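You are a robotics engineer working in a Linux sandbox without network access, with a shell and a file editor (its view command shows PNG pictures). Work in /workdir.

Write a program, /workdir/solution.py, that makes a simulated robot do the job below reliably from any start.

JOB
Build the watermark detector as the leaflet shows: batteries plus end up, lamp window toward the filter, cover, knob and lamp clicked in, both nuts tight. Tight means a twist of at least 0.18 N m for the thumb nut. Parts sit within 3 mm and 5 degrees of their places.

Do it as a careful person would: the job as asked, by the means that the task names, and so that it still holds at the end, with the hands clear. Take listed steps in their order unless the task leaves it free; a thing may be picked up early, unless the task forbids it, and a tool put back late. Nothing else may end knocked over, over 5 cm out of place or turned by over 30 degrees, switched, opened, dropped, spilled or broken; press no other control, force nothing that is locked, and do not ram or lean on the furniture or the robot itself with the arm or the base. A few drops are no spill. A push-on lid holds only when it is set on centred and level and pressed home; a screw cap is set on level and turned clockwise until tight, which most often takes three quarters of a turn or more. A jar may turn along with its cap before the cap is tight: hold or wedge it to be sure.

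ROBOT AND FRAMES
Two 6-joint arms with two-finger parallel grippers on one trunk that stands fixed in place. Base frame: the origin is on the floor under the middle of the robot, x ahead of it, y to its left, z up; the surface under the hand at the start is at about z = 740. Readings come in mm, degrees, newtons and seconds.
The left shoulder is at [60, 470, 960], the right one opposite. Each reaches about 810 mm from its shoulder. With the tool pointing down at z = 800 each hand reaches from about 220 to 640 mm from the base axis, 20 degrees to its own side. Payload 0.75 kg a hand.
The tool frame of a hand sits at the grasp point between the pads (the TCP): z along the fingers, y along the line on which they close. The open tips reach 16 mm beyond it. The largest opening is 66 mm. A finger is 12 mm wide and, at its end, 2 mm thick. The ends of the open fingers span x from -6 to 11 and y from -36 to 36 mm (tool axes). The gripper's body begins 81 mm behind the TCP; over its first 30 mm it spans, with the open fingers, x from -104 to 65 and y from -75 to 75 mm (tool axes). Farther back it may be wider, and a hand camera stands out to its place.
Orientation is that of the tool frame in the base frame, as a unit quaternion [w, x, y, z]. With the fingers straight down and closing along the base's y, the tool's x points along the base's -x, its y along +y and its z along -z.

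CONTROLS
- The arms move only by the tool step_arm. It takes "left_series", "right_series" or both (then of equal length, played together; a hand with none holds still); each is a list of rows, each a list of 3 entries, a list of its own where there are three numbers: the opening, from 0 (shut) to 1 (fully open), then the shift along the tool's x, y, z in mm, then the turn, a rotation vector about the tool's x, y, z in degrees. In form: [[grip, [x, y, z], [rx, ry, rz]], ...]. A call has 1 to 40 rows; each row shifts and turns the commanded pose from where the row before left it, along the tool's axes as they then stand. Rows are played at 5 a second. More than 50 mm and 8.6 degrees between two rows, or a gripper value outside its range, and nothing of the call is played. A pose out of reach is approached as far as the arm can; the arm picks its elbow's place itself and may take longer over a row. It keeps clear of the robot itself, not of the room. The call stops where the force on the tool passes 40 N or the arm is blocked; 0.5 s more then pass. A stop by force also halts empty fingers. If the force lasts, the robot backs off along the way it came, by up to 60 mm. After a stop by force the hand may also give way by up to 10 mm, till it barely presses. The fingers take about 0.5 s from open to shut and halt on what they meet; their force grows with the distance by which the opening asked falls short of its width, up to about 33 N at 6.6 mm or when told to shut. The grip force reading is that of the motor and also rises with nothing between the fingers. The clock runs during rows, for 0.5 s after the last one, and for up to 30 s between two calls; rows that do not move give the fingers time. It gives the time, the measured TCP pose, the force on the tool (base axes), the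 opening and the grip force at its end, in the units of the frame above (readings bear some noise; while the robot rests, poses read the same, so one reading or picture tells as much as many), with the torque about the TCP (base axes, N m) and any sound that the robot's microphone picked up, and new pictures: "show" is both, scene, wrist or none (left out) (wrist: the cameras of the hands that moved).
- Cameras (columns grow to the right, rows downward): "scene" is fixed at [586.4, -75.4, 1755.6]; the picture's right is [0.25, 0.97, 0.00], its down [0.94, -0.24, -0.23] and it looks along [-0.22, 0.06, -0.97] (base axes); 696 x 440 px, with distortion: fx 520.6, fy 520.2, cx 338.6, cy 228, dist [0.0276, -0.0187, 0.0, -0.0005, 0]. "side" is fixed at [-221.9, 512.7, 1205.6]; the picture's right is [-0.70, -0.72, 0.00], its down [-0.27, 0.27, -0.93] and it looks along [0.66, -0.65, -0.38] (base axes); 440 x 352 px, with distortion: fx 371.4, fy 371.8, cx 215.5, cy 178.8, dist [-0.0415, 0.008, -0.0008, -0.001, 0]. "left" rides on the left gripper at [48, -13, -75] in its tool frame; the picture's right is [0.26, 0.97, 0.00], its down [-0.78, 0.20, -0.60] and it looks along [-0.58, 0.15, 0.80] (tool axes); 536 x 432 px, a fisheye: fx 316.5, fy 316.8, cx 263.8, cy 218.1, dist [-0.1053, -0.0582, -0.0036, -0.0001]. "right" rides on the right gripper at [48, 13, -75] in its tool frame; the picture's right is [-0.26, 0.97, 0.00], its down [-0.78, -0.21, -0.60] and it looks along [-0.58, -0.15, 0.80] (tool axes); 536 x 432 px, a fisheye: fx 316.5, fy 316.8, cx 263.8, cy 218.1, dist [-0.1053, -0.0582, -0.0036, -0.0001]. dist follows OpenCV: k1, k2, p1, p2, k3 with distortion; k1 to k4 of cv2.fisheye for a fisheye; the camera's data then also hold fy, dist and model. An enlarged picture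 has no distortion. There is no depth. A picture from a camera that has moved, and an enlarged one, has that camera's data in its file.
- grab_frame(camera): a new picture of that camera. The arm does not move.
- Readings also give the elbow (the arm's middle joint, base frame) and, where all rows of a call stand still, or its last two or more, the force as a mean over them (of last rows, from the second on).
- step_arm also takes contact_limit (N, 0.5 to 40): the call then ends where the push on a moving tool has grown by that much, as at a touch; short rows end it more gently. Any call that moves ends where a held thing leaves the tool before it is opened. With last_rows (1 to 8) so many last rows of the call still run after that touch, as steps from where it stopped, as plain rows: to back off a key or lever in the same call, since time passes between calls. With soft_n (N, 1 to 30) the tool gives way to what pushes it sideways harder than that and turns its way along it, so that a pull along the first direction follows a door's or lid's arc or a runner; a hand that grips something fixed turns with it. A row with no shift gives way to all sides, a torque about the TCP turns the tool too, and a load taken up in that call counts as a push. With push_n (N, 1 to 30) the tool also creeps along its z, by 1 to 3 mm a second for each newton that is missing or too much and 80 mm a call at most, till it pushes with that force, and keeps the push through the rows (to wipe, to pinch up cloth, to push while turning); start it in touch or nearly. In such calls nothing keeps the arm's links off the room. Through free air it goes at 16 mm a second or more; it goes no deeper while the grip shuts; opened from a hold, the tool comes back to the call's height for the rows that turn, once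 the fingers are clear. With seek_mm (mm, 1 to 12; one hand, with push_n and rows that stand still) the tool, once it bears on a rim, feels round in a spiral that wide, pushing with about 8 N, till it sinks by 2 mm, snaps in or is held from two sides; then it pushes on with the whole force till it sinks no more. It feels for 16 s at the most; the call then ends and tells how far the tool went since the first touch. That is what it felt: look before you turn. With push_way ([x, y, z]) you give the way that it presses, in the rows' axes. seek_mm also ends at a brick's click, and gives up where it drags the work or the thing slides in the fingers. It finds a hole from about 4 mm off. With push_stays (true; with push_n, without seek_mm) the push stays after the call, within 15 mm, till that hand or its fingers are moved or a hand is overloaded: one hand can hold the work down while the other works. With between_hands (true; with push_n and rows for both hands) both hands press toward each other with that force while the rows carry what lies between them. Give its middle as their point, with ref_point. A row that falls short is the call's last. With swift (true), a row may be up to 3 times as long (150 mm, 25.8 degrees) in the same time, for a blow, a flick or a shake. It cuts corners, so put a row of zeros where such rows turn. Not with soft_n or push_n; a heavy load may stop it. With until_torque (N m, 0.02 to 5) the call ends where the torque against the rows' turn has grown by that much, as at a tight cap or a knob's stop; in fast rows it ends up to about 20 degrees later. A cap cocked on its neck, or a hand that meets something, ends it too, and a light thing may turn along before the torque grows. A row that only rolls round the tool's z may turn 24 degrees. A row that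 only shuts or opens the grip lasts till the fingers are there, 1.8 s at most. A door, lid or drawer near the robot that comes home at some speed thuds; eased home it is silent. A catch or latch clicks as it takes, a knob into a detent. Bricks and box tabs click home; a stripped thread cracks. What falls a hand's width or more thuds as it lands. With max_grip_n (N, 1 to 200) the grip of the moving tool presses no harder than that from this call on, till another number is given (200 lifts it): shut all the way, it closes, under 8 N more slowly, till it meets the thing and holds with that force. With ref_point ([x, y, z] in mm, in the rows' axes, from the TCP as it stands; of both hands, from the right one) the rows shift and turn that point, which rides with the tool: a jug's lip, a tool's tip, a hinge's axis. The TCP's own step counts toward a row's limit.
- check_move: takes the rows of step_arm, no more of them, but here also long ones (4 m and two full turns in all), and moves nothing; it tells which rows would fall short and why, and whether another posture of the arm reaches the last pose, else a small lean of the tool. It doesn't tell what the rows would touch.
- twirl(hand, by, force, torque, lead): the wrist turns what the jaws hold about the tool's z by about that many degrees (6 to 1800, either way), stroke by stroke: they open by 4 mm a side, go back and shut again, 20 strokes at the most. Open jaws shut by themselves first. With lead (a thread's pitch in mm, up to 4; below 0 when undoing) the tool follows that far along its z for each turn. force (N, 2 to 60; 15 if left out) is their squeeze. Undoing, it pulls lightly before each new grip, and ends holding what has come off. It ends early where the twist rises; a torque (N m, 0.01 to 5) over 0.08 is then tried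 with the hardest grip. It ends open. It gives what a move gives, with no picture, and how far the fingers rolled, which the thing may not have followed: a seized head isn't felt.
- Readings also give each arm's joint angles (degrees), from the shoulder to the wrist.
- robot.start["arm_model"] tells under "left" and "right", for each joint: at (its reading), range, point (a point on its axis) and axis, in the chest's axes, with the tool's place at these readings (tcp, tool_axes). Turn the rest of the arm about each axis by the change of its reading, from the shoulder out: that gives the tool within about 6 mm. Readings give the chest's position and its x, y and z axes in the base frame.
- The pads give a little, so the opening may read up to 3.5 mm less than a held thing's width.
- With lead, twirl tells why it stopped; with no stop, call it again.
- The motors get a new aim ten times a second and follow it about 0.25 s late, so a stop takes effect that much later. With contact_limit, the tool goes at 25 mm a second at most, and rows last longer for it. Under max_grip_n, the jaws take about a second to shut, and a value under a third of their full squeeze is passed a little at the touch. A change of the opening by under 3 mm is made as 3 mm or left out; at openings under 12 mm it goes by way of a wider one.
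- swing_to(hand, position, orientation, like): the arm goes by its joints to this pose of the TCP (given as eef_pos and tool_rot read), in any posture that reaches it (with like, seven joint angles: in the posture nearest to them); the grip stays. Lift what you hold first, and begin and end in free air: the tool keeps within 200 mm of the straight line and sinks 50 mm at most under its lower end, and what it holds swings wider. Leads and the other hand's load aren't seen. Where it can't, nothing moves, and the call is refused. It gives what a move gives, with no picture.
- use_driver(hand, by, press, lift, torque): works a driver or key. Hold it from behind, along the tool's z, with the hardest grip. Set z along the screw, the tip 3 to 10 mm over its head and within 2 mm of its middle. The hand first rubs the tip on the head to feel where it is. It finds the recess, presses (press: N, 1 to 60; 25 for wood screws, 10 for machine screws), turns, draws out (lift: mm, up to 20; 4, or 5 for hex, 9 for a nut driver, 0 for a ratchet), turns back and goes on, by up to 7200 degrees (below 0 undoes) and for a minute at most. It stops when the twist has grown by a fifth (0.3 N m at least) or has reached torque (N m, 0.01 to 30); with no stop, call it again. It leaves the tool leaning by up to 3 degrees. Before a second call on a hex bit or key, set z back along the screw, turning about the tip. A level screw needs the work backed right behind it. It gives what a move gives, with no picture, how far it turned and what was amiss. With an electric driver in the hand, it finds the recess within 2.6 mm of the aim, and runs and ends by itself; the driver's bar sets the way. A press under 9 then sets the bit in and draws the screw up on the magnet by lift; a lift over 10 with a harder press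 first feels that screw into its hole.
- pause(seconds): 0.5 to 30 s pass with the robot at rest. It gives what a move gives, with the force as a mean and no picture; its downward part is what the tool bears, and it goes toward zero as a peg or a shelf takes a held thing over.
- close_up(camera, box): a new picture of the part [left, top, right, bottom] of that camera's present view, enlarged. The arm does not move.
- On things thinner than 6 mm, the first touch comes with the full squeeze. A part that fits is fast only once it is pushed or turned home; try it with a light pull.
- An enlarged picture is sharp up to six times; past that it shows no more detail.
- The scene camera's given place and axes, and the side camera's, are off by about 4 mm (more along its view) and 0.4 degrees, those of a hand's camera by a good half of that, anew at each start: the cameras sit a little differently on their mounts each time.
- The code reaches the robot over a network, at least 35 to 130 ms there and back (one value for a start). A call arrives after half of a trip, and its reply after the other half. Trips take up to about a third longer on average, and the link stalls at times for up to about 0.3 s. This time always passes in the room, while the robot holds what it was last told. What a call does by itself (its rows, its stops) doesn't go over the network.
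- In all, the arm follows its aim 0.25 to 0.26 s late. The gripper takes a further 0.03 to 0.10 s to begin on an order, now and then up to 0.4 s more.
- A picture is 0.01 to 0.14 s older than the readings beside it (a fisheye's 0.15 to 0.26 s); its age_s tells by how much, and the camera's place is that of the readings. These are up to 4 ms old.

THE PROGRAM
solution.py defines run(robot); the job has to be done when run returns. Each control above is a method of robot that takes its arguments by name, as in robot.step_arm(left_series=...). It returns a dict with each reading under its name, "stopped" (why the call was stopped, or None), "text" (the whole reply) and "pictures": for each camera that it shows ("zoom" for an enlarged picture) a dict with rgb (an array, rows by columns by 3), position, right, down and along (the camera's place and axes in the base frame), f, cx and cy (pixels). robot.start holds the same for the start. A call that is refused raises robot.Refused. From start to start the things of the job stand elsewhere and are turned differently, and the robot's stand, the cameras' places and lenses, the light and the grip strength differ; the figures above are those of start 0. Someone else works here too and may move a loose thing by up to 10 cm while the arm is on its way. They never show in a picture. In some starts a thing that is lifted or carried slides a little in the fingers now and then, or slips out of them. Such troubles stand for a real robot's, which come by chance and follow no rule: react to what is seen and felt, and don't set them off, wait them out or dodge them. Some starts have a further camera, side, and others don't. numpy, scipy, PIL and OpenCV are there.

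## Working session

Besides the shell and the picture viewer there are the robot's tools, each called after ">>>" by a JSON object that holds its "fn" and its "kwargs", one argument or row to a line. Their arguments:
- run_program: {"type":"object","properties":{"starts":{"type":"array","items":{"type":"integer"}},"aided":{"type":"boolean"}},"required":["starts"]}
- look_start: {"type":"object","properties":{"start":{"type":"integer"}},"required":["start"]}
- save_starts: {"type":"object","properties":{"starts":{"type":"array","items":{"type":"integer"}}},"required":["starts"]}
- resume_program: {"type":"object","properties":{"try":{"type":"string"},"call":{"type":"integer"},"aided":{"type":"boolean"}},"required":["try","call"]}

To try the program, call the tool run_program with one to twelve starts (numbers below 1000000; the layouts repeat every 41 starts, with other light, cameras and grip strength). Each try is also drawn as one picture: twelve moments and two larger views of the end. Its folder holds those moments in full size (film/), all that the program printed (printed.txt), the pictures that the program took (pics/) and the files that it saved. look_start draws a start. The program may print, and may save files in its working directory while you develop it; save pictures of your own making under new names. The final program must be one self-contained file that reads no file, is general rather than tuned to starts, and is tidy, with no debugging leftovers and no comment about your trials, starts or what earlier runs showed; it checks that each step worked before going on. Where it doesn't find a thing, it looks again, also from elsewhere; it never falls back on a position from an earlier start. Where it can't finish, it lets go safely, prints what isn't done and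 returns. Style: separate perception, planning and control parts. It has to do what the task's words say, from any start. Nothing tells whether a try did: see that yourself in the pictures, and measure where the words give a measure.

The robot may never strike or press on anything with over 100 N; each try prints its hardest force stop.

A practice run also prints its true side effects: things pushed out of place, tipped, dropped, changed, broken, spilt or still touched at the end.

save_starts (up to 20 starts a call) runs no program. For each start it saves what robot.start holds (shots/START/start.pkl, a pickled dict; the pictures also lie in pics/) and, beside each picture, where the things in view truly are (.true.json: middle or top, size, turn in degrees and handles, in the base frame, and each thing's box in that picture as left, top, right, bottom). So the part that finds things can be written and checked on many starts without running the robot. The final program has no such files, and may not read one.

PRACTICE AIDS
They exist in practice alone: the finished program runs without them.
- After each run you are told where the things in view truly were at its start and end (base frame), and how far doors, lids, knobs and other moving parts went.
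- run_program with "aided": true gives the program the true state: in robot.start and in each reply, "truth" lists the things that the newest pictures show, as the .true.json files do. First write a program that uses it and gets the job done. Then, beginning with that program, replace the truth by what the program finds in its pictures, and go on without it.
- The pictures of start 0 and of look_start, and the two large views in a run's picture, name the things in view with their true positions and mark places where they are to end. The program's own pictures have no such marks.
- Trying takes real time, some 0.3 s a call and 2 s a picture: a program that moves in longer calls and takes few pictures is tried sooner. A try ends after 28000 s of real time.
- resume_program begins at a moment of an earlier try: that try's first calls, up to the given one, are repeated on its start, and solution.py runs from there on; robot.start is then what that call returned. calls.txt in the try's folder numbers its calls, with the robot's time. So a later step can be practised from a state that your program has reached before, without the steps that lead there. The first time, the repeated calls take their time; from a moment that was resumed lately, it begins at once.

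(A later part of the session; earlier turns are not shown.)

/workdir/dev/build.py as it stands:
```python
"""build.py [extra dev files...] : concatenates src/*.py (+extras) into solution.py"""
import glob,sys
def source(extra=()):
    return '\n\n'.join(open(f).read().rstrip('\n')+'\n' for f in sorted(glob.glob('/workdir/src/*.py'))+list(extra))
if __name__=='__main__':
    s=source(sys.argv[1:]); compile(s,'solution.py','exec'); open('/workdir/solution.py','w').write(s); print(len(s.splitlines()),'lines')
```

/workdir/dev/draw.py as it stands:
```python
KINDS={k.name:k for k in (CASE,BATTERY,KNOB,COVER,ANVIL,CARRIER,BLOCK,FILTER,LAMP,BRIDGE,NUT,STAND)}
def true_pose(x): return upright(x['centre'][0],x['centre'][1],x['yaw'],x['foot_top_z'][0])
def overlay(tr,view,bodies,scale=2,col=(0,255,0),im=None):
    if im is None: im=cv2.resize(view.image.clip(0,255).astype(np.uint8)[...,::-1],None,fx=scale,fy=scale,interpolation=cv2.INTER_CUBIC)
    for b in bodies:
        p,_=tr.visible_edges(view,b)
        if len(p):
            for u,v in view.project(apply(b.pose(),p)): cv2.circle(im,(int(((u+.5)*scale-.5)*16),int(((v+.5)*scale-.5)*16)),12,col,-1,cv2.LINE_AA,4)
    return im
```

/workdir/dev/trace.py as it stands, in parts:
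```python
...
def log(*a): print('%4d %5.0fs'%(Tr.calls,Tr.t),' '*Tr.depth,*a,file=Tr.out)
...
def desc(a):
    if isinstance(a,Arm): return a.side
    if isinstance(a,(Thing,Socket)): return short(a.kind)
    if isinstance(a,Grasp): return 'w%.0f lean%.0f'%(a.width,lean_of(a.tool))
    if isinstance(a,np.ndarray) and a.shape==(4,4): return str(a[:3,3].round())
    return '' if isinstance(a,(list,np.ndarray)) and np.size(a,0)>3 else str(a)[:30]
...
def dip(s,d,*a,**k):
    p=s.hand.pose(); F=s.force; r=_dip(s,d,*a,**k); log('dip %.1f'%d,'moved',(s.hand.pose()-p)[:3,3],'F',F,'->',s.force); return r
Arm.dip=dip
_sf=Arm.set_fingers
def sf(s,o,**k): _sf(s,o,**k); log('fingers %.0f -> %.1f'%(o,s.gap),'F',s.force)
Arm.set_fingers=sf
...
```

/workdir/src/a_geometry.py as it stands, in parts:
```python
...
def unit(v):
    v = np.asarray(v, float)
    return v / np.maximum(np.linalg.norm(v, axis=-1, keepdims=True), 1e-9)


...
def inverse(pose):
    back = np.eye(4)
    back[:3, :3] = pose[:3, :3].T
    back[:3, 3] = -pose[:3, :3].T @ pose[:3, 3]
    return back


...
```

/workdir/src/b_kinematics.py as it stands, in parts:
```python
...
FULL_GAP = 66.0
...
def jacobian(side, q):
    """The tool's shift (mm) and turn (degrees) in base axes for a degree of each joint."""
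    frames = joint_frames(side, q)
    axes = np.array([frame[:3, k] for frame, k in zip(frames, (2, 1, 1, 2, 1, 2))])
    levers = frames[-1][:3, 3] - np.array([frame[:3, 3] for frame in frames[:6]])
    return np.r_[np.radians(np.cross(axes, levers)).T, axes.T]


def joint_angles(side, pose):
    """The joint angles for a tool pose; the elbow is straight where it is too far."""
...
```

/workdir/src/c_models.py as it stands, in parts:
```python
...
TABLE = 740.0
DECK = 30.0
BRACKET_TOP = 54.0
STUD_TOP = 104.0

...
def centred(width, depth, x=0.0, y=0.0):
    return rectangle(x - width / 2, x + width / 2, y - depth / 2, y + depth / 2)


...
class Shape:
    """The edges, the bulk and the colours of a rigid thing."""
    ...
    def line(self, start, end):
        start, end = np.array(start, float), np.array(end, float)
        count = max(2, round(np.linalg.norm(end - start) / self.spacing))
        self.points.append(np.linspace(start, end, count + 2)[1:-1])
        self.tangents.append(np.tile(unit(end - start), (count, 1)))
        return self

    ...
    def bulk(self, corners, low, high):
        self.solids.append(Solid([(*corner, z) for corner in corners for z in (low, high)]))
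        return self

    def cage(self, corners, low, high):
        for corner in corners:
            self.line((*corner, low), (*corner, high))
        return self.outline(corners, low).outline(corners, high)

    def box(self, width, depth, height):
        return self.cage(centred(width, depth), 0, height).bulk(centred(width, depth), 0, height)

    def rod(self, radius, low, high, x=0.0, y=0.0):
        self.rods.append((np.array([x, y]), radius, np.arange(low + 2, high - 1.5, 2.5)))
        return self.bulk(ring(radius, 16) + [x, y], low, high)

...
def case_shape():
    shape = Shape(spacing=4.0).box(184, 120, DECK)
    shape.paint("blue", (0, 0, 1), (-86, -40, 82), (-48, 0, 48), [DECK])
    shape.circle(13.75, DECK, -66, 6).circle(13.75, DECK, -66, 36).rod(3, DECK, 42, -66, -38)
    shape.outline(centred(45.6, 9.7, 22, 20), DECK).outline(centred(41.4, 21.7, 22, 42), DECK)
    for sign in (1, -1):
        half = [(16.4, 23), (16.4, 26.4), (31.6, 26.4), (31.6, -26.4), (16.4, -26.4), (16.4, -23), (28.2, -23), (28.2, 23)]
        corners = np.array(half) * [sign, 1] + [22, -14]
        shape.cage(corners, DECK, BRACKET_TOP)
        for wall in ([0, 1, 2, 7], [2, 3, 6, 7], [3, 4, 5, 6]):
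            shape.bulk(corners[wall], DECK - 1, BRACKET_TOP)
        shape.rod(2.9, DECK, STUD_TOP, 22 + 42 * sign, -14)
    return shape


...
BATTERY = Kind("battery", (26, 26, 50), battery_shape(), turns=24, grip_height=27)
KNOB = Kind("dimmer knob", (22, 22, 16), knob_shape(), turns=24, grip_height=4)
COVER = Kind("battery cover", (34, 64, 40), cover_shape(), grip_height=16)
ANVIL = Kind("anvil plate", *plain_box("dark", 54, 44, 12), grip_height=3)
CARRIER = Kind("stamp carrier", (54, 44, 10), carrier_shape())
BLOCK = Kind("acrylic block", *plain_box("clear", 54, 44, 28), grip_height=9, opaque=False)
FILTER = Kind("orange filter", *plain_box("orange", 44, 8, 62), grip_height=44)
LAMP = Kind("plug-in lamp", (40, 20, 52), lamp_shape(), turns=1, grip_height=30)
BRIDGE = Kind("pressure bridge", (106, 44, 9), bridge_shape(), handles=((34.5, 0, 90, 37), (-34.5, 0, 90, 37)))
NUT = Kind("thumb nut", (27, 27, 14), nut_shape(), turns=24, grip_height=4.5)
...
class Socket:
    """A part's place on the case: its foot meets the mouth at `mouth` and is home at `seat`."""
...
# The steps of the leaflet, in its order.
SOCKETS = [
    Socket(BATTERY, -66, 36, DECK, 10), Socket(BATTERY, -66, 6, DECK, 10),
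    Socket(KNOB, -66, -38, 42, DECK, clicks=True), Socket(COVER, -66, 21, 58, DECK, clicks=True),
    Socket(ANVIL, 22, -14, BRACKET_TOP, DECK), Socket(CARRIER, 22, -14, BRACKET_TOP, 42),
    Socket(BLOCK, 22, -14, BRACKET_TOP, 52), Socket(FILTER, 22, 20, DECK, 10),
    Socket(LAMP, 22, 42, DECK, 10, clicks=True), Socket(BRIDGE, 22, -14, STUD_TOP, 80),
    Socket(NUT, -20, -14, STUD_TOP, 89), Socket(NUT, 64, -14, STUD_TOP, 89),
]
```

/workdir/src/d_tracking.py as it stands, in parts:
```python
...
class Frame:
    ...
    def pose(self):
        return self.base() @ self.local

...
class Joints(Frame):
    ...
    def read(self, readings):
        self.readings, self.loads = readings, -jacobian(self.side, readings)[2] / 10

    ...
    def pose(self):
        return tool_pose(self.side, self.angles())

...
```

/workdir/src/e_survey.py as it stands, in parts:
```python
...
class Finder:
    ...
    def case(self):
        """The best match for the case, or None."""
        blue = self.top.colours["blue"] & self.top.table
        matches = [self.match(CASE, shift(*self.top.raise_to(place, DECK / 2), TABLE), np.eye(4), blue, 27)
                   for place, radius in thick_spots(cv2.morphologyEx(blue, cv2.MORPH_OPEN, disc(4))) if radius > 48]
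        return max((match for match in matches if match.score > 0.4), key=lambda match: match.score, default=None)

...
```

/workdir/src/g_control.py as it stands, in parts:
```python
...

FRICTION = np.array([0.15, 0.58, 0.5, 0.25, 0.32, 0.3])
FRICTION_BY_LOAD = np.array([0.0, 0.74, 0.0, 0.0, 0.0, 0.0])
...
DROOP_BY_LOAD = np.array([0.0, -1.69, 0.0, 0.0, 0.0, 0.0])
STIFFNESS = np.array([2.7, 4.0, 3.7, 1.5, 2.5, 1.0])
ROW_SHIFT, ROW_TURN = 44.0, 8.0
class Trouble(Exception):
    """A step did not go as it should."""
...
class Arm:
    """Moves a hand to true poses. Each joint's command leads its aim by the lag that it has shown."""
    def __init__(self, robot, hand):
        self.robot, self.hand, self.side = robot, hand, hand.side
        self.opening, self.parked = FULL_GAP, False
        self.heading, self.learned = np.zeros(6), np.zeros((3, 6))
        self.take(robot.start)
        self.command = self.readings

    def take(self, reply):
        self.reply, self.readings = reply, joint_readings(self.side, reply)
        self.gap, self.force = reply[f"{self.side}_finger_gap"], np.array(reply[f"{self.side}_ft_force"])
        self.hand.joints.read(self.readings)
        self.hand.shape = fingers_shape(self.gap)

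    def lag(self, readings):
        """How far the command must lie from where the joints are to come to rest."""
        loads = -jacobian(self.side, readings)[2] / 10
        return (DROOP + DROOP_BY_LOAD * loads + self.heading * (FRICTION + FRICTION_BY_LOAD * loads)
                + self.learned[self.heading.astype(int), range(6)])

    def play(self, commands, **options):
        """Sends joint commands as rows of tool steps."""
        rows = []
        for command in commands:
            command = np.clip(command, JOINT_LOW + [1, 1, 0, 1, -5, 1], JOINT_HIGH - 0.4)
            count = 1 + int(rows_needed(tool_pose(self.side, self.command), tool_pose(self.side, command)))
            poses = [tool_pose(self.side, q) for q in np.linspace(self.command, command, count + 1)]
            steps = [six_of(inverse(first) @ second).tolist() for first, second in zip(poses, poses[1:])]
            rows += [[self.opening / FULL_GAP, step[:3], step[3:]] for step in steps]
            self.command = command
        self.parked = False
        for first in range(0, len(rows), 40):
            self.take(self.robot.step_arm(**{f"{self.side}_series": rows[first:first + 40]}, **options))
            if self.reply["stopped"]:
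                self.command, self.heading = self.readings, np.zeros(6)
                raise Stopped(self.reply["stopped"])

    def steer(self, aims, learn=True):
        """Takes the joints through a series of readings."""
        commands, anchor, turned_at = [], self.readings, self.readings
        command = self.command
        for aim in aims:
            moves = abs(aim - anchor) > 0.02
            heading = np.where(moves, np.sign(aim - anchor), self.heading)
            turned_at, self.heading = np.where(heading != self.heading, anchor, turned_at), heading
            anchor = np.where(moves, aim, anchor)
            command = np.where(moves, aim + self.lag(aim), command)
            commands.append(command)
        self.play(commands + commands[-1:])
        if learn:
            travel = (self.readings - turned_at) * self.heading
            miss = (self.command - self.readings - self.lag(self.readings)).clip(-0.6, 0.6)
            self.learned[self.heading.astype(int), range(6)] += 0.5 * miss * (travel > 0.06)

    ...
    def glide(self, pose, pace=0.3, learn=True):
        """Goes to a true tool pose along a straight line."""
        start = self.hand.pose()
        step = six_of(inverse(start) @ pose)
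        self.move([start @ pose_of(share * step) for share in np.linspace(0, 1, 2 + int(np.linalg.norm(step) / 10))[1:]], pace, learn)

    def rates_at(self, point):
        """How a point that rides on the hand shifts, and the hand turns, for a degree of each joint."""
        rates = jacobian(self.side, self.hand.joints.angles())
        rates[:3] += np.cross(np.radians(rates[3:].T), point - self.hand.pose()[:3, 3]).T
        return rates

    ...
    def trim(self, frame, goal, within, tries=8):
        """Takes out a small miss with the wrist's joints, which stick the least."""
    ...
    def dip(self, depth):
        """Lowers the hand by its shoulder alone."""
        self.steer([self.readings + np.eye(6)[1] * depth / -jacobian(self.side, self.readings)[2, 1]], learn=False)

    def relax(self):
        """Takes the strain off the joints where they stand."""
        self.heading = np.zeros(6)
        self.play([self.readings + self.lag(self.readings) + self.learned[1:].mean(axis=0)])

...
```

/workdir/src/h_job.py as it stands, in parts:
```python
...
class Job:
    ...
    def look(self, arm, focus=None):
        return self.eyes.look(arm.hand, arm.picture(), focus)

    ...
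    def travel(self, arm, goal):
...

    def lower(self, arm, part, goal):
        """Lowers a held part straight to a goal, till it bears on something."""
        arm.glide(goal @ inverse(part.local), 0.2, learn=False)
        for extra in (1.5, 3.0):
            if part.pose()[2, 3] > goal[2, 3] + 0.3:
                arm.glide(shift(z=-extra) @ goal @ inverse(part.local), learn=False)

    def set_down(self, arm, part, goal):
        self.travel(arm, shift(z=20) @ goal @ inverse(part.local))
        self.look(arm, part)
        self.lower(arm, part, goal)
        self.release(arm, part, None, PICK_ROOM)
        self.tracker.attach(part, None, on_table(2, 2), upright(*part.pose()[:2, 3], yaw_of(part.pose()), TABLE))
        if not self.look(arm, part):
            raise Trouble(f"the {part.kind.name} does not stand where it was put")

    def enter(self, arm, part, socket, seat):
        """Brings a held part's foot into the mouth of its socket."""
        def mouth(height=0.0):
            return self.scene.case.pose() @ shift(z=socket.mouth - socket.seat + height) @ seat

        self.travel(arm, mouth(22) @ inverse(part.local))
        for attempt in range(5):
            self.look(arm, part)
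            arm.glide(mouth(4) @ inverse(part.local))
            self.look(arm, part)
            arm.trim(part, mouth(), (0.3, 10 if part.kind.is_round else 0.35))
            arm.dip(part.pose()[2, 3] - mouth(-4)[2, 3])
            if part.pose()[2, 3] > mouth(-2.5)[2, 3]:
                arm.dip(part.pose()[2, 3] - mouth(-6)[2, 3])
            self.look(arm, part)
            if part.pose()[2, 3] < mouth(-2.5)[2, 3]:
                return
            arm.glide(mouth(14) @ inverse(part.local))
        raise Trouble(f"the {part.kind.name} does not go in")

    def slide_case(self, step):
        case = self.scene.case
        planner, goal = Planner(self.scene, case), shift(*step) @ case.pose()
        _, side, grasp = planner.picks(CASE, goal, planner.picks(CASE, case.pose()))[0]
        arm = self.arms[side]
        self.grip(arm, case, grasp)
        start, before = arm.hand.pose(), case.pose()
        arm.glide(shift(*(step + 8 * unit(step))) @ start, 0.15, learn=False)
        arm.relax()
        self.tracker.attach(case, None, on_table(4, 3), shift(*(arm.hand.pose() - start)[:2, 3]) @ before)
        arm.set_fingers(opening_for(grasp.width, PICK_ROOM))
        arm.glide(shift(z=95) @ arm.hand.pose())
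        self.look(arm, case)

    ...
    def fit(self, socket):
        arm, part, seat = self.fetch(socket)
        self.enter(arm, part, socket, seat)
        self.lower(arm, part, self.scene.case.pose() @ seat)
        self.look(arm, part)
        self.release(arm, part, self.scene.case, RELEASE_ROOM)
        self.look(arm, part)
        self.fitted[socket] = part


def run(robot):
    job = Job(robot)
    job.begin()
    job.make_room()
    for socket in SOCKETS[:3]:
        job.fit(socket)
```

View /workdir/view/a.png

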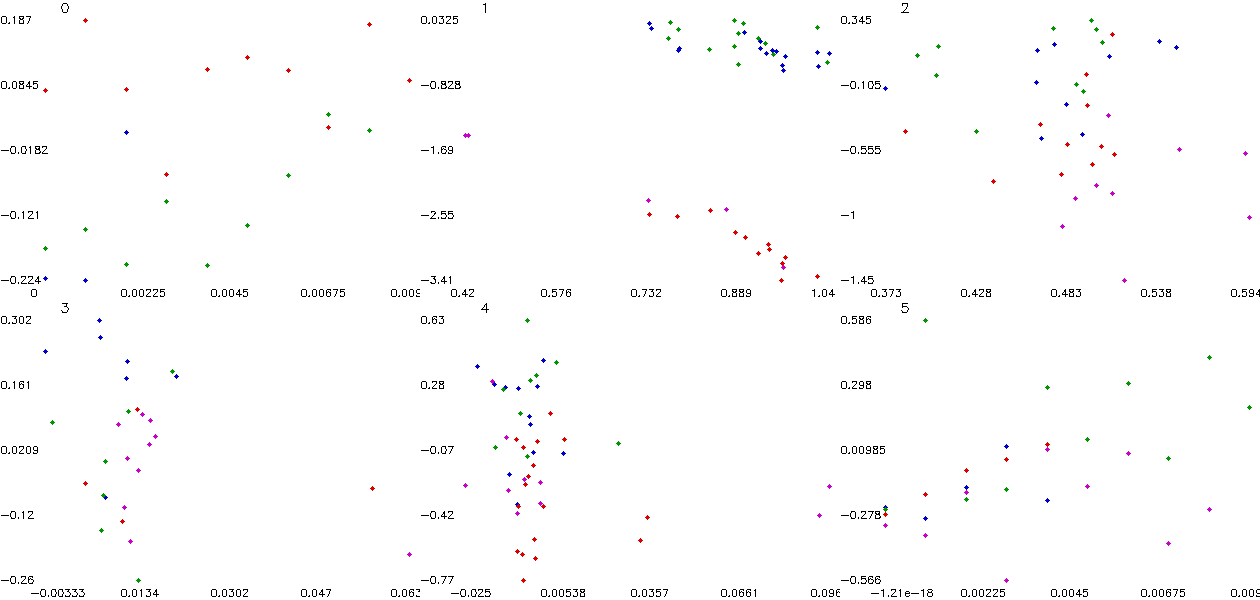

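```bash
cd /workdir && python3 - <<'EOF'
import re
def sub(f,a,b,n=1):
    s=open(f).read(); assert a in s,(f,a); open(f,'w').write(s.replace(a,b) if n==0 else s.replace(a,b,n))
f='src/c_models.py'
sub(f,'DECK = 30.0\nBRACKET_TOP = 54.0\n','DECK = 32.0\nSHAFT_TOP = 44.0\nBRACKET_TOP = 56.0\n')
sub(f,'Shape(spacing=4.0).box(184, 120, DECK)','Shape(spacing=4.0).cage(centred(184, 119.8), 2, DECK).bulk(centred(184, 119.8), 2, DECK)')
sub(f,'.rod(3, DECK, 42, -66, -38)','.rod(2.9, DECK, SHAFT_TOP, -66, -38)')
sub(f,'(16.4, 26.4), (31.6, 26.4), (31.6, -26.4), (16.4, -26.4)','(16.4, 26.2), (31.7, 26.2), (31.7, -26.2), (16.4, -26.2)')
s=open(f).read(); i=s.index('SOCKETS = [')
open(f,'w').write(s[:i]+'''SOCKETS = [
    Socket(BATTERY, -66, 36, DECK, 18), Socket(BATTERY, -66, 6, DECK, 18),
    Socket(KNOB, -66, -38, SHAFT_TOP, DECK, clicks=True), Socket(COVER, -66, 21, 66, DECK, clicks=True),
    Socket(ANVIL, 22, -14, BRACKET_TOP, DECK), Socket(CARRIER, 22, -14, BRACKET_TOP, 44),
    Socket(BLOCK, 22, -14, BRACKET_TOP, 54), Socket(FILTER, 22, 20, DECK, 18),
    Socket(LAMP, 22, 42, DECK, 18, clicks=True), Socket(BRIDGE, 22, -14, STUD_TOP, 82),
    Socket(NUT, -20, -14, STUD_TOP, 91), Socket(NUT, 64, -14, STUD_TOP, 91),
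]
''')
f='src/g_control.py'
s=open(f).read(); i=s.index('FRICTION = '); j=s.index('STIFFNESS')
open(f,'w').write(s[:i]+'''FRICTION = np.array([0.13, 0.44, 0.0, 0.14, 0.27, 0.25])
FRICTION_BY_LOAD = np.array([0.0, 0.97, 0.75, 0.0, 0.0, 0.0])
DROOP = np.array([0.0, 0.24, 0.0, 0.0, -0.05, 0.0])
DROOP_BY_LOAD = np.array([0.0, -2.06, -0.62, -1.5, -1.5, 0.0])
'''+s[j:])
sub(f,'+= 0.5 * miss * (travel > 0.06)','+= 0.25 * miss * (travel > 0.2)')
sub(f,'''        self.command, self.heading = self.readings, np.zeros(6)

    def picture''','''        self.command, self.heading = joint_angles(self.side, pose), np.zeros(6)

    def picture''')
sub(f,'''        self.hand.joints.read(self.readings)
''','''        self.hand.joints.read(self.readings)
        self.sounds += [line[7:] for line in reply["text"].splitlines() if line.startswith("heard: ")]
''')
sub(f,'self.opening, self.parked = FULL_GAP, False','self.opening, self.parked, self.sounds = FULL_GAP, False, []')
sub(f,'''    def relax(self):''','''    def rub(self, frame, goal):
        """Slides a held part that bears on a rim toward a goal, and a little past it."""
        miss = self.miss(frame, goal)
        miss[:2] += 0.5 * unit(miss[:2])
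        rates = self.rates_at(frame.pose()[:3, 3])[[0, 1, 5], 3:]
        step = np.r_[0, 0, 0, np.linalg.solve(rates, miss).clip(-2, 2)]
        moves = abs(step) > [1, 1, 1, 0.12, 0.12, 0.4]
        self.heading = np.where(moves, np.sign(step), self.heading)
        wanted = np.where(moves, self.readings + step + self.lag(self.readings) + 0.1 * self.heading, self.command)
        self.play(list(np.linspace(self.command, wanted, 5)[1:]))

    def press(self, force):
        """Pushes straight down on what the hand bears on."""
        self.heading = np.sign(-jacobian(self.side, self.readings)[2]) * [0, 1, 1, 0, 0, 0]
        wanted = self.readings + self.lag(self.readings) - force * np.degrees(jacobian(self.side, self.readings)[2]) / 1000 / STIFFNESS
        self.play(list(np.linspace(self.command, wanted, 5)[1:]))

    def relax(self):''')
f='src/h_job.py'
s=open(f).read(); i=s.index('    def lower('); j=s.index('    def set_down(')
s=s[:i]+'''    def lower(self, arm, part, goal):
        """Lowers a held part straight to a goal, till it bears on something."""
        arm.glide(goal @ inverse(part.local), 0.2, learn=False)
        for _ in range(6):
            height = part.pose()[2, 3]
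            arm.dip(3.5)
            if part.pose()[2, 3] > height - 1.0 and part.pose()[2, 3] < goal[2, 3] + 2:
                break

'''+s[j:]
i=s.index('        self.travel(arm, mouth(22)'); j=s.index('    def slide_case(')
s=s[:i]+'''        depth = min(2.0, 0.6 * (socket.mouth - socket.seat))
        self.travel(arm, mouth(22) @ inverse(part.local))
        for attempt in range(4):
            self.look(arm, part)
            arm.glide(mouth(5) @ inverse(part.local))
            self.look(arm, part)
            arm.trim(part, mouth(), (0.4, 10 if part.kind.is_round else 0.4))
            for _ in range(4):
                arm.dip(part.pose()[2, 3] - mouth(-4)[2, 3])
                self.look(arm, part)
                if part.pose()[2, 3] < mouth(-depth)[2, 3]:
                    return
                if part.kind is NUT and part.pose()[2, 3] < mouth(0.7)[2, 3] and np.hypot(*arm.miss(part, mouth())[:2]) < 0.8:
                    return
                arm.rub(part, mouth())
            arm.glide(mouth(14) @ inverse(part.local))
        raise Trouble(f"the {part.kind.name} does not go in")

    def press_home(self, arm, part):
        for force in (8, 14, 20, 26, 32):
            if arm.sounds:
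                break
            arm.press(force)
        arm.relax()

    def screw(self, arm, part):
        for _ in range(2):
            arm.take(self.robot.twirl(hand=arm.side, by=720, lead=2.0, torque=0.25))
            self.look(arm)

'''+s[j:]
s=s.replace('''        self.enter(arm, part, socket, seat)
        self.lower(arm, part, self.scene.case.pose() @ seat)
''','''        arm.sounds = []
        self.enter(arm, part, socket, seat)
        if part.kind is NUT:
            self.screw(arm, part)
            raise Trouble("enough")
        self.lower(arm, part, self.scene.case.pose() @ seat)
        if socket.clicks:
            self.press_home(arm, part)
''').replace('SOCKETS[:3]','SOCKETS')
open(f,'w').write(s)
f='dev/trace.py'
sub(f,'_sf=Arm.set_fingers','''def told(name):
    f=getattr(Arm,name)
    def g(s,*a,**k):
        p=s.hand.pose(); r=f(s,*a,**k); log(name,*[desc(x) for x in a[:1]],'moved',(s.hand.pose()-p)[:3,3],'F',s.force); return r
    setattr(Arm,name,g)
told('rub'); told('press')
_sf=Arm.set_fingers''')
sub(f,"'F',F,'->',s.force","'F',s.force")
EOF
cat > dev/sub.py <<'EOF'
def sub(f,a,b,n=1):
    s=open(f).read(); assert a in s,(f,a); open(f,'w').write(s.replace(a,b) if n==0 else s.replace(a,b,n))
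def between(f,a,b,new):
    s=open(f).read(); i=s.index(a); j=s.index(b,i+1) if b else len(s); open(f,'w').write(s[:i]+new+s[j:])
EOF
python3 dev/build.py dev/trace.py
```

```text
1846 lines
```

>>> {"fn": "run_program", "kwargs": {
  "starts": [0,4,11],
  "aided": true
}}

```text
start 0: the program ran to its end; ended at 270 s after 205 calls; force stops 0; side effects: none; picture: runs/013_start0/film.png
truly, at the start (base frame, mm): detector case middle [446.0, -25.0, 792.0], turned -88.0 degrees; anvil plate middle [342.0, -177.0, 746.0], turned -68.0 degrees; stamp carrier middle [292.0, -88.0, 745.0], turned 142.0 degrees; acrylic block middle [326.0, -274.0, 754.0], turned 118.0 degrees; pressure bridge middle [440.0, -302.0, 744.0], turned 84.0 degrees; battery middle [272.0, -14.0, 765.0], turned 118.0 degrees; battery middle [534.0, 129.0, 765.0], turned 0.0 degrees; orange filter middle [580.0, 212.0, 775.0], turned -106.0 degrees; thumb nut middle [327.0, -1.0, 747.0], turned 52.0 degrees; thumb nut middle [396.0, 105.0, 747.0], turned -170.0 degrees; battery cover middle [490.0, 244.0, 760.0], turned 95.0 degrees; plug-in lamp middle [583.0, -102.0, 766.0], turned -98.0 degrees; dimmer knob middle [343.0, 161.0, 748.0], turned 134.0 degrees; filter stand middle [580.0, 212.0, 748.0], turned -106.0 degrees; title plate middle [400.0, 415.0, 754.0], turned -90.0 degrees; cover rack middle [445.0, 415.0, 745.0], turned -90.0 degrees
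truly, at the end (base frame, mm): detector case middle [370.0, -30.0, 792.0], turned -89.0 degrees; anvil plate middle [355.0, -181.0, 746.0], turned -70.0 degrees; stamp carrier middle [540.0, -333.0, 745.0], turned 15.0 degrees; acrylic block middle [326.0, -274.0, 754.0], turned 118.0 degrees; pressure bridge middle [440.0, -302.0, 744.0], turned 84.0 degrees; battery middle [374.0, 35.0, 783.0], turned 163.0 degrees; battery middle [405.0, 36.0, 783.0], turned -4.0 degrees; orange filter middle [580.0, 212.0, 775.0], turned -106.0 degrees; thumb nut middle [445.0, -187.0, 747.0], turned 17.0 degrees; thumb nut middle [396.0, 105.0, 747.0], turned -170.0 degrees; battery cover middle [389.0, 36.0, 792.0], turned 91.0 degrees; plug-in lamp middle [583.0, -102.0, 766.0], turned -98.0 degrees; dimmer knob middle [330.0, 35.0, 780.0], turned 135.0 degrees; title plate middle [400.0, 415.0, 754.0], turned -90.0 degrees
EXC ine 1792, in play
    try: return _play(s,commands,**k)
                ~~~~~^^^^^^^^^^^^^^^^
  File "solution.py", line 1418, in play
    raise Stopped(self.reply["stopped"])
<run_path>.Stopped: stopped in row 5 (right hand): the held thing left the tool; the commanded pose is now the measured one

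start 4: the program ran to its end; ended at 630 s after 437 calls; force stops 0; side effects: none; picture: runs/013_start4/film.png
truly, at the start (base frame, mm): detector case middle [449.0, -77.0, 792.0], turned -89.0 degrees; anvil plate middle [433.0, -355.0, 746.0], turned -81.0 degrees; stamp carrier middle [521.0, -284.0, 745.0], turned 30.0 degrees; acrylic block middle [293.0, -177.0, 754.0], turned -105.0 degrees; pressure bridge middle [300.0, -297.0, 744.0], turned -55.0 degrees; battery middle [350.0, 7.0, 765.0], turned 103.0 degrees; battery middle [618.0, 143.0, 765.0], turned -122.0 degrees; orange filter middle [464.0, 139.0, 775.0], turned -121.0 degrees; thumb nut middle [266.0, 112.0, 747.0], turned -68.0 degrees; thumb nut middle [448.0, 249.0, 747.0], turned -76.0 degrees; battery cover middle [590.0, -40.0, 760.0], turned 163.0 degrees; plug-in lamp middle [297.0, 57.0, 766.0], turned 83.0 degrees; dimmer knob middle [430.0, 69.0, 748.0], turned 113.0 degrees; filter stand middle [464.0, 139.0, 748.0], turned -121.0 degrees; title plate middle [400.0, 365.0, 754.0], turned -90.0 degrees; cover rack middle [445.0, 365.0, 745.0], turned -90.0 degrees
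truly, at the end (base frame, mm): detector case middle [433.0, -157.0, 792.0], turned -88.0 degrees; anvil plate middle [420.0, -180.0, 778.0], turned -87.0 degrees; stamp carrier middle [421.0, -179.0, 789.0], turned 92.0 degrees; acrylic block middle [420.0, -179.0, 808.0], turned -87.0 degrees; pressure bridge middle [420.0, -179.0, 826.0], turned -87.0 degrees; battery middle [466.0, -90.0, 783.0], turned 92.0 degrees; battery middle [437.0, -91.0, 783.0], turned -171.0 degrees; orange filter middle [454.0, -179.0, 789.0], turned 93.0 degrees; thumb nut middle [418.0, -138.0, 843.0], turned 117.0 degrees; thumb nut middle [448.0, 249.0, 747.0], turned -76.0 degrees; battery cover middle [451.0, -90.0, 792.0], turned -88.0 degrees; plug-in lamp middle [475.0, -178.0, 784.0], turned -87.0 degrees; dimmer knob middle [392.0, -93.0, 780.0], turned 87.0 degrees; filter stand middle [463.0, 139.0, 748.0], turned -121.0 degrees; detector leaflet middle [767.0, -34.0, 873.0], turned -85.0 degrees; title plate middle [400.0, 365.0, 754.0], turned -90.0 degrees
EXC ame),(s,a)); return f(s,*a,**k)
                                                                   ~^^^^^^^^^^
  File "solution.py", line 1759, in g
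    try: return f(s,*a,**k)
                ~^^^^^^^^^^
  File "solution.py", line 1710, in fit
    raise Trouble("enough")
<run_path>.Trouble: enough

start 11: the program ran to its end; ended at 669 s after 413 calls; force stops 0; side effects: none; picture: runs/013_start11/film.png
truly, at the start (base frame, mm): detector case middle [406.0, 37.0, 792.0], turned -87.0 degrees; anvil plate middle [289.0, -127.0, 746.0], turned 96.0 degrees; stamp carrier middle [332.0, -199.0, 745.0], turned 175.0 degrees; acrylic block middle [280.0, 148.0, 754.0], turned -101.0 degrees; pressure bridge middle [473.0, -168.0, 744.0], turned -52.0 degrees; battery middle [288.0, 260.0, 765.0], turned 15.0 degrees; battery middle [523.0, 79.0, 765.0], turned 1.0 degrees; orange filter middle [517.0, 285.0, 775.0], turned -118.0 degrees; thumb nut middle [469.0, 181.0, 747.0], turned -56.0 degrees; thumb nut middle [312.0, -290.0, 747.0], turned -149.0 degrees; battery cover middle [534.0, -52.0, 760.0], turned 53.0 degrees; plug-in lamp middle [424.0, 261.0, 766.0], turned -22.0 degrees; dimmer knob middle [549.0, 152.0, 748.0], turned -177.0 degrees; filter stand middle [517.0, 285.0, 748.0], turned -118.0 degrees; detector leaflet middle [711.0, -21.0, 873.0], turned -88.0 degrees; title plate middle [350.0, 465.0, 754.0], turned -90.0 degrees
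truly, at the end (base frame, mm): detector case middle [387.0, 49.0, 792.0], turned -87.0 degrees; anvil plate middle [374.0, 27.0, 778.0], turned 93.0 degrees; stamp carrier middle [374.0, 26.0, 789.0], turned -88.0 degrees; acrylic block middle [374.0, 26.0, 808.0], turned -88.0 degrees; pressure bridge middle [374.0, 25.0, 826.0], turned 93.0 degrees; battery middle [419.0, 116.0, 783.0], turned 23.0 degrees; battery middle [390.0, 115.0, 783.0], turned 22.0 degrees; orange filter middle [408.0, 28.0, 789.0], turned -87.0 degrees; thumb nut middle [372.0, 68.0, 841.0], turned 107.0 degrees; thumb nut middle [312.0, -290.0, 747.0], turned -149.0 degrees; battery cover middle [405.0, 115.0, 792.0], turned 93.0 degrees; plug-in lamp middle [430.0, 29.0, 784.0], turned -88.0 degrees; dimmer knob middle [346.0, 113.0, 780.0], turned 92.0 degrees; filter stand middle [517.0, 286.0, 748.0], turned -118.0 degrees; detector leaflet middle [711.0, -21.0, 873.0], turned -88.0 degrees; title plate middle [350.0, 465.0, 754.0], turned -90.0 degrees
EXC ame),(s,a)); return f(s,*a,**k)
                                                                   ~^^^^^^^^^^
  File "solution.py", line 1759, in g
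    try: return f(s,*a,**k)
                ~^^^^^^^^^^
  File "solution.py", line 1710, in fit
    raise Trouble("enough")
<run_path>.Trouble: enough
```

```bash
cd /workdir && cat > dev/brief.sh <<'EOF'
#!/bin/bash
# brief.sh out.txt [from] [to]
awk -v a=${2:-0} -v b=${3:-99999} '$1+0>=a && $1+0<=b' $1 | sed -E 's/ +[0-9]+s +/ /; s/ fing(\[[^]]*\])? / /; s/ d\[[^]]*\]//g; s/ +/ /g; s/\[ /[/g' | cut -c1-${W:-170}
EOF
chmod +x dev/brief.sh; W=300 dev/brief.sh runs/013_start4/out.txt 140 | awk '/ENTER/{p=1} /FETCH/{p=0} p' | grep -v -E "RELEASE|LOWER|fingers|PRESS_HOME" | head -150; tail -1 runs/013_start*/out.txt 2>/dev/null || tail -qn1 runs/013_start*/out.txt
```

```text
 186 ENTER right cover cover [-66. 21. 32.]
 188 look r case[0.96] cover[0.98] incase[-64.6 21.6 87.9] lean0.5 yaw0.2 TRUE[-64.3 21.3] z88.0 t1
 190 look r case[0.95] cover[1.0] incase[-65.8 21.5 71.6] lean0.4 yaw-0.2 TRUE[-65.3 21.3] z71.0 t0
 193 trim [0.64 1.24 0.21] -> [0.11 -0.3 0.22] n 3 h 3.0
 194 dip 7.0 moved [-1.17 -0.97 -7.14] F [0.2 0.3 0.9]
 195 look r case[0.96] cover[0.99] incase[-65.4 20. 62. ] lean0.6 yaw0.3 TRUE[-65.3 20.3] z62.0 t0
 197 dip 3.5 moved [0.09 -0.01 0. ] F [-0.3 -0.6 9.6]
 198 press 8 moved [-0.17 -0.28 -0.11] F [2.9 2.4 14.4]
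 199 TEXT step_arm heard: snap
 199 press 14 moved [-0.02 -0.51 -1.07] F [4.8 5.4 17.5]
 201 look r case[0.98] cover[0.99] incase[-65.8 21.4 31.9] lean0.5 yaw0.0 TRUE[-65.3 20.3] z33.0 t0
 204 look r case[0.96] cover[1.0] incase[-65.9 21.2 31.5] lean0.5 yaw0.2 TRUE[-66.3 20.3] z32.0 t0
 204 FIT plate
 214 ENTER right plate plate [22. -14. 32.]
 216 look r case[0.9] plate[0.97] incase[21.4 -14.8 77.1] lean0.7 yaw-0.1 TRUE[21.5 -14.8] z76.0 t1
 218 look r case[0.96] plate[0.99] incase[21.9 -15.4 59.7] lean1.8 yaw-0.2 TRUE[21.5 -14.8] z58.0 t2
 222 trim [2.44 0.83 0.22] -> [0.21 0.29 0.07] n 4 h 2.7
 223 dip 6.7 moved [-0.82 -0.42 -6.32] F [1. 0.3 1.2]
 224 look r case[0.92] plate[0.98] incase[22.3 -14. 52.8] lean2.3 yaw-0.1 TRUE[22.5 -13.8] z51.0 t2
 226 dip 3.5 moved [0.32 0.04 -0.31] F [-2.5 0. 17.6]
 227 look r case[0.97] plate[1.0] incase[22.2 -13.6 32.4] lean0.1 yaw0.3 TRUE[22.5 -13.8] z32.0 t0
 230 look r case[0.92] plate[0.98] incase[22.3 -13.5 32.7] lean0.2 yaw0.4 TRUE[22.5 -13.8] z32.0 t0
 230 FIT carri
 241 ENTER right carri carri [22. -14. 44.]
 243 look r case[0.9] carri[0.9] incase[21.1 -14.4 76.7] lean0.5 yaw0.1 TRUE[21.5 -13.8] z75.0 t1
 245 look r case[0.92] carri[0.9] incase[22.6 -15. 59.1] lean0.2 yaw0.1 TRUE[22.5 -14.8] z58.0 t0
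 248 trim [1.87 1.34 -0.13] -> [0.32 -0.18 -0.03] n 3 h 2.0
 249 dip 6.0 moved [-0.68 -0.68 -5.2 ] F [0.1 0.6 1.4]
 250 look r case[0.91] carri[0.8] incase[22.3 -14.6 52.8] lean0.1 yaw0.2 TRUE[22.5 -14.8] z52.0 t0
 252 dip 3.5 moved [0.38 0.74 -0.27] F [-0.8 0.1 9. ]
 253 look r case[0.96] carri[0.76] incase[21.5 -13.7 44.2] lean0.5 yaw0.0 TRUE[21.5 -13.8] z44.0 t0
 256 look r case[0.9] carri[0.89] incase[21.8 -13.6 45. ] lean0.3 yaw-0.1 TRUE[21.6 -12.8] z44.0 t0
 256 FIT block
 264 ENTER right block block [22. -14. 54.]
 266 look r case[0.85] block[0.99] incase[21.8 -13.8 77.7] lean0.5 yaw-0.1 TRUE[21.5 -13.8] z77.0 t1
 268 look r case[0.82] block[0.95] incase[21.8 -13.7 61. ] lean1.2 yaw0.0 TRUE[21.5 -13.8] z60.0 t0
 270 trim [1.04 0.84 -0.03] -> [0.14 -0.06 -0.17] n 2 h 2.6
 271 dip 6.6 moved [-0.31 -0.4 -4.03] F [-1.2 -1.6 7.9]
 272 look r case[0.86] block[0.96] incase[21.9 -13.8 54.5] lean0.3 yaw0.1 TRUE[21.5 -13.8] z54.0 t0
 274 dip 3.5 moved [0.1 -0.01 0.01] F [-2.5 -1.2 7.3]
 275 look r case[0.86] block[0.95] incase[21.7 -13.9 54.6] lean0.1 yaw0.1 TRUE[21.5 -13.8] z54.0 t0
 278 look r case[0.84] block[1.0] incase[21.8 -13.9 54.8] lean0.1 yaw0.0 TRUE[21.5 -13.8] z54.0 t0
 278 FIT filte
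 310 ENTER right filte filte [22. 20. 18.]
 312 look r case[0.0, 0.0] filte[0.99] incase[21. 19.7 54.1] lean0.6 yaw0.1 TRUE[20.7 20.3] z55.0 t0
 314 look r case[0.0, 0.0] filte[0.99] incase[22. 20.6 36.8] lean0.6 yaw-0.2 TRUE[22.8 21.2] z37.0 t1
 316 trim [0.87 1.05 0.18] -> [-0.27 -0.03 0.24] n 2 h 3.2
 317 dip 7.2 moved [-1.68 -0.81 -7.78] F [-1.6 -0.9 0.9]
 318 look r case[0.0, 0.0] filte[1.0] incase[22.4 18.6 27.5] lean0.2 yaw-0.3 TRUE[22.7 19.2] z27.0 t1
 320 dip 3.5 moved [0.28 0.07 -0.3 ] F [-0.9 -1. 12.7]
 321 look r case[0.0, 0.0] filte[1.0] incase[22. 19.5 17.8] lean0.3 yaw0.1 TRUE[21.7 20.3] z18.0 t0
 324 look r case[0.79] filte[0.98] incase[22.3 20.6 17.6] lean0.3 yaw0.2 TRUE[22.7 20.2] z18.0 t0
 324 FIT lamp
 342 ENTER right lamp lamp [22. 42. 18.]
 344 look r case[0.0, 0.69] lamp[0.99] incase[21.5 42.4 54.9] lean0.5 yaw-0.1 TRUE[21.5 41.3] z54.0 t0
 346 look r case[0.0, 0.0] lamp[0.96] incase[21.5 40.7 35.8] lean0.1 yaw0.1 TRUE[22.4 40.2] z35.0 t0
 350 trim [2.41 0.31 -0.08] -> [-0.13 0.28 -0.11] n 4 h 2.6
 351 dip 6.6 moved [-0.21 0.03 -4.85] F [-1.5 -0.4 2.9]
 352 look r case[0.0, 0.0] lamp[0.98] incase[21.7 42.6 29.7] lean0.3 yaw0.2 TRUE[22.5 42.2] z29.0 t0
 354 dip 3.5 moved [-0.11 0.1 -0.28] F [-0.5 -1.8 8.4]
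 355 dip 3.5 moved [-0.06 0.02 -0.09] F [0. -1.7 8.4]
 356 dip 3.5 moved [0.01 0.02 -0.11] F [0.2 -2.3 8.1]
 357 dip 3.5 moved [-0.08 -0.09 -0. ] F [0.6 -2. 9.6]
 358 dip 3.5 moved [0. 0. 0.] F [-0.2 -1.4 10.1]
 359 dip 3.5 moved [-0.01 -0.02 -0. ] F [-1.5 -2.1 9.6]
 360 press 8 moved [-0.1 -0.18 -0.78] F [8.3 5.8 13.5]
 361 press 14 moved [-0.22 0.1 -0.8 ] F [6.9 3.9 16. ]
 362 TEXT step_arm heard: snap
 362 press 20 moved [-0.59 -0.52 -3.72] F [11.1 6.9 19. ]
 364 look r case[0.0, 0.0] lamp[1.0] incase[21.9 42.2 18.3] lean1.0 yaw0.1 TRUE[22.5 41.2] z18.0 t2
 367 look r case[0.76] lamp[0.98] incase[21.9 42. 19.1] lean0.9 yaw-0.1 TRUE[22.5 41.2] z18.0 t1
 367 FIT bridg
 378 ENTER right bridg bridg [22. -14. 82.]
 380 look r case[1.0] bridg[0.99] incase[22.2 -14.1 123.9] lean0.2 yaw0.3 TRUE[22.5 -13.8] z124.0 t0
 382 look r case[1.0] bridg[0.99] incase[21.2 -14.3 109.1] lean0.1 yaw0.5 TRUE[21.5 -14.8] z109.0 t0
 389 trim [1.26 -0.03 -0.47] -> [0.35 -0.03 -0.03] n 7 h 2.0
 390 dip 6.0 moved [-0.46 -1.59 -6.43] F [-0.5 -1.2 -0.5]
 391 look r case[1.0] bridg[0.98] incase[23.3 -14.5 99.6] lean0.8 yaw0.0 TRUE[23.5 -14.8] z99.0 t1
 393 dip 3.5 moved [0.4 -0.08 -0.42] F [0.9 -0.5 12. ]
 394 look r case[0.93] bridg[1.0] incase[21.4 -13.2 81.7] lean0.2 yaw0.0 TRUE[21.5 -13.8] z81.0 t0
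 397 look r case[0.98] bridg[1.0] incase[21.5 -13.2 82.2] lean0.6 yaw-0.1 TRUE[21.5 -13.8] z82.0 t0
 397 FIT nut
 427 ENTER right nut nut [-20. -14. 91.]
 429 look r case[0.91] nut[0.98] incase[-21.3 -13.7 125. ] lean0.6 yaw74.3 TRUE[-21.5 -14.3] z123.0 t1
 431 look r case[0.95] nut[0.98] incase[-21. -13.3 108.9] lean0.3 yaw74.8 TRUE[-20.5 -13.3] z107.0 t1
 431 trim [0.19 -0.26 0.18] -> [0.19 -0.26 0.18] n 0 h 4.9
 432 dip 8.9 moved [-1.11 -1.25 -8.5 ] F [0.1 0.5 1.8]
 433 look r case[0.95] nut[0.96] incase[-19.5 -14.4 100.3] lean0.7 yaw74.8 TRUE[-19.5 -14.3] z99.0 t2
 433 SCREW right nut
 435 look r case[0.97]
 437 look r case[0.99]
 437 TROUBLE enough
 437 Traceback (most recent call last):
 437 END real 1029 cpu 59
 205   270s  END real 464 cpu 33
 413   669s  END real 1144 cpu 63
 437   630s  END real 1029 cpu 59
```

```bash
cd /workdir && W=300 dev/brief.sh runs/013_start11/out.txt 0 | awk '/ENTER/{p=1} /LOWER|FETCH/{p=0} /PRESS|SCREW/{p=1} /RELEASE/{p=0} p' | grep -v -E "RELEASE|LOWER|fingers|PRESS_HOME" | awk '/ENTER/{n=0} /look/{n++; if(n<3) next} 1' | cut -c1-150 | head -70; echo; W=220 dev/brief.sh runs/013_start0/out.txt 193 | head -14; tail -5 runs/013_start11/calls.txt
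```

```text
 58 ENTER left batte batte [-66. 36. 18.]
 70 trim [0.24 -0.38 0.09] -> [0.39 -1.04 0. ] n 8 h 2.6
 71 dip 6.6 moved [-0.72 0.41 -5.31] F [-0.6 -0.1 -0.2]
 72 look l case[0.98] batte[0.97] incase[-66.8 35.4 29.1] lean1.0 yaw-90.0 TRUE[-67.2 35.6] z29.0 t1
 88 ENTER left batte batte [-66. 6. 18.]
 100 trim [0.92 -1.73 0.02] -> [-0.04 -0.14 0.37] n 8 h 0.6
 101 dip 4.6 moved [-0.33 0.54 -3.16] F [2. -0.5 0.9]
 102 look l case[0.94] batte[0.86] incase[-66.9 5.3 29.7] lean1.1 yaw-75.4 TRUE[-66.8 5.5] z30.0 t0
 117 ENTER left knob knob [-66. -38. 32.]
 124 trim [0.44 -1.9 -0.13] -> [0.33 0.18 -0.47] n 3 h 3.0
 125 dip 7.0 moved [-0.94 0.84 -5.46] F [-0.6 0.6 1.4]
 126 look l case[0.98] knob[1.0] incase[-66.1 -38.6 41.6] lean0.5 yaw0.7 TRUE[-66.1 -38.6] z41.0 t3
 129 TEXT step_arm heard: snap
 129 press 8 moved [-0.35 0.37 -1.02] F [3.2 -3.1 13.4]
 131 look l case[0.99] knob[1.0] incase[-66.1 -37.9 32.1] lean0.7 yaw-0.5 TRUE[-66.1 -37.6] z32.0 t1
 162 ENTER left cover cover [-66. 21. 32.]
 167 trim [0.87 -0.72 0.26] -> [-0.29 0.08 -0.36] n 1 h 4.1
 168 dip 8.1 moved [-1.22 1.31 -4.88] F [0.1 1.4 5.4]
 169 look l case[0.95] cover[0.97] incase[-66.7 20.7 65. ] lean0.7 yaw1.1 TRUE[-66. 20.5] z65.0 t0
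 170 rub cover moved [0.08 -0.45 -5.53] F [-1.5 0.4 0.2]
 171 dip -2.5 moved [0.59 -0.42 4.26] F [3.5 -3.4 -1.4]
 172 look l case[0.96] cover[0.96] incase[-65.5 21.6 63.6] lean0.2 yaw-0.7 TRUE[-66. 21.5] z64.0 t0
 175 press 8 moved [-0.03 0.09 -0.28] F [3. -1.8 16.3]
 176 TEXT step_arm heard: snap
 176 press 14 moved [-0.21 0.44 -1.12] F [3.2 -4.5 20.4]
 178 look l case[0.99] cover[0.99] incase[-66. 21. 31.9] lean0.8 yaw-0.1 TRUE[-66. 20.5] z32.0 t0
 191 ENTER right plate plate [22. -14. 32.]
 203 trim [-0.21 2.85 -0.05] -> [0.09 0.26 -0.09] n 8 h -4.5
 204 dip -0.5 moved [-0.14 0.32 0.42] F [2.5 2.7 -5.4]
 205 look r case[0.97] plate[0.97] incase[23.2 -15. 51.6] lean2.2 yaw-0.0 TRUE[23.3 -14.2] z50.0 t2
 224 ENTER right carri carri [22. -14. 44.]
 234 trim [-0.39 1.12 0.06] -> [-0.14 -0.26 0.15] n 6 h -4.9
 235 dip -0.9 moved [0.17 0.65 4.63] F [2.7 3.8 -2.1]
 236 look r case[0.95] carri[0.81] incase[22.3 -14.2 55.7] lean0.3 yaw0.0 TRUE[22.3 -14.2] z55.0 t0
 237 rub carri moved [2.68 4. 4.25] F [4.8 6.5 -0.8]
 238 dip 8.0 moved [-0.41 -1.21 -3.12] F [-1.3 -3.2 7.1]
 239 look r case[0.95] carri[0.91] incase[19.4 -12.1 56.7] lean0.4 yaw0.1 TRUE[19.4 -12. ] z56.0 t1
 240 rub carri moved [-2.74 -3.57 -4.07] F [0.6 0.6 2.1]
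 241 dip 0.7 moved [-0.1 -0. -2.51] F [5.8 9.5 1.8]
 242 look r case[0.94] carri[0.79] incase[23.2 -15. 50.2] lean1.0 yaw0.1 TRUE[23.3 -14.2] z49.0 t1
 276 ENTER left block block [22. -14. 54.]
 288 trim [1.19 -1.73 0.25] -> [0.85 -1.2 0.02] n 8 h 0.8
 289 dip 4.8 moved [0.09 0.04 -0.42] F [-0.6 1.9 4.4]
 290 look l case[0.93] block[0.99] incase[20.7 -15. 55.2] lean0.7 yaw-0.1 TRUE[21.3 -14.1] z54.0 t1
 291 rub block moved [1.34 -1.69 0. ] F [-0.4 1.9 11.7]
 292 dip 3.1 moved [0.21 -0.04 -0.1 ] F [-1.2 1.9 11.3]
 293 look l case[0.93] block[0.99] incase[22.4 -13.6 54.6] lean0.8 yaw-0.0 TRUE[22.3 -13.2] z53.0 t1
 308 ENTER left filte filte [22. 20. 18.]
 315 trim [2.11 -0.65 0.3 ] -> [-0.1 0.23 -0.03] n 3 h -1.6
 316 dip 2.4 moved [-0.72 -0.09 -0.72] F [-0.3 0.4 0.7]
 317 look l case[0.81] filte[1.0] incase[21.8 18.8 29.5] lean1.4 yaw0.1 TRUE[21.1 19.9] z30.0 t0
 333 ENTER left lamp lamp [22. 42. 18.]
 339 trim [1.29 -0.48 -0.05] -> [0.22 0.21 0.03] n 2 h 4.8
 340 dip 8.8 moved [-0.81 1.1 -7.57] F [0.3 -0.7 4. ]
 341 look l case[0.76] lamp[1.0] incase[22.1 41.6 29.3] lean0.2 yaw-0.1 TRUE[21.2 41.9] z29.0 t0
 349 press 8 moved [0.06 0.3 -0.81] F [5.6 -6.9 14.7]
 350 TEXT step_arm heard: snap
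 350 press 14 moved [-0.38 0.43 -4.03] F [6.4 -7.9 10. ]
 352 look l case[0.0, 0.0] lamp[1.0] incase[21.8 41.5 18.3] lean0.2 yaw-0.0 TRUE[21.2 41.9] z18.0 t1
 365 ENTER right bridg bridg [22. -14. 82.]
 373 trim [-0.49 1.26 -0.04] -> [-0.34 0.02 0.02] n 4 h 0.4
 374 dip 4.4 moved [-0.58 -0.91 -4.33] F [-2.3 -4. 0. ]
 375 look r case[1.0] bridg[1.0] incase[23. -14.4 99.5] lean0.5 yaw-0.0 TRUE[22.3 -14.2] z98.0 t1
 392 ENTER left nut nut [-20. -14. 91.]
 404 trim [2.13 -1.32 -0.16] -> [1.56 -0.85 -0.35] n 8 h 1.2
 405 dip 5.2 moved [-0.1 0.53 -0.7 ] F [-0.2 0.7 4.3]
 406 look l case[0.93] nut[0.96] incase[-21.2 -15.2 104.3] lean0.6 yaw60.3 TRUE[-20.8 -14.9] z103.0 t2
 407 rub nut moved [1.03 -0.91 -5.09] F [-2.1 2. 0.8]
 408 dip -0.8 moved [0.3 -0.33 -0.51] F [2.1 -2.7 -2.2]
 409 look l case[0.93] nut[0.96] incase[-20.1 -14.1 98.7] lean0.6 yaw60.3 TRUE[-19.8 -14. ] z98.0 t2

 193 fingers 42 -> 41.7 F [1.3 -2.4 0.1]
 195 look l case[0.99] cover[1.0] incase[-66.2 21.2 31.4] lean0.5 yaw0.4 TRUE[-65.7 20.1] z32.0 t0
 195 FIT plate
 195 FETCH plate
 195 PICK right plate w44 lean0
 195 GRIP right plate w44 lean0
 198 look r case[0.97] plate[0.92]
 201 look r case[0.98] plate[1.0]
 201 trim [-0.32 -0.17 -0.05] -> [-0.32 -0.17 -0.05] n 0 h 0.2
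 202 fingers 0 -> 43.7 F [-0.5 0.1 3.5]
 204 look r case[0.98] plate[0.95]
 204 ENTER right plate plate [22. -14. 32.]
 205 TEXT step_arm stopped in row 5 (right hand): the held thing left the tool; the commanded pose is now the measured one
 205 TROUBLE stopped in row 5 (right hand): the held thing left the tool; the commanded pose is now the measured one
409 521.4 s grab_frame
410 584.5 s twirl
411 584.5 s grab_frame
412 669.4 s twirl
413 669.5 s grab_frame
```

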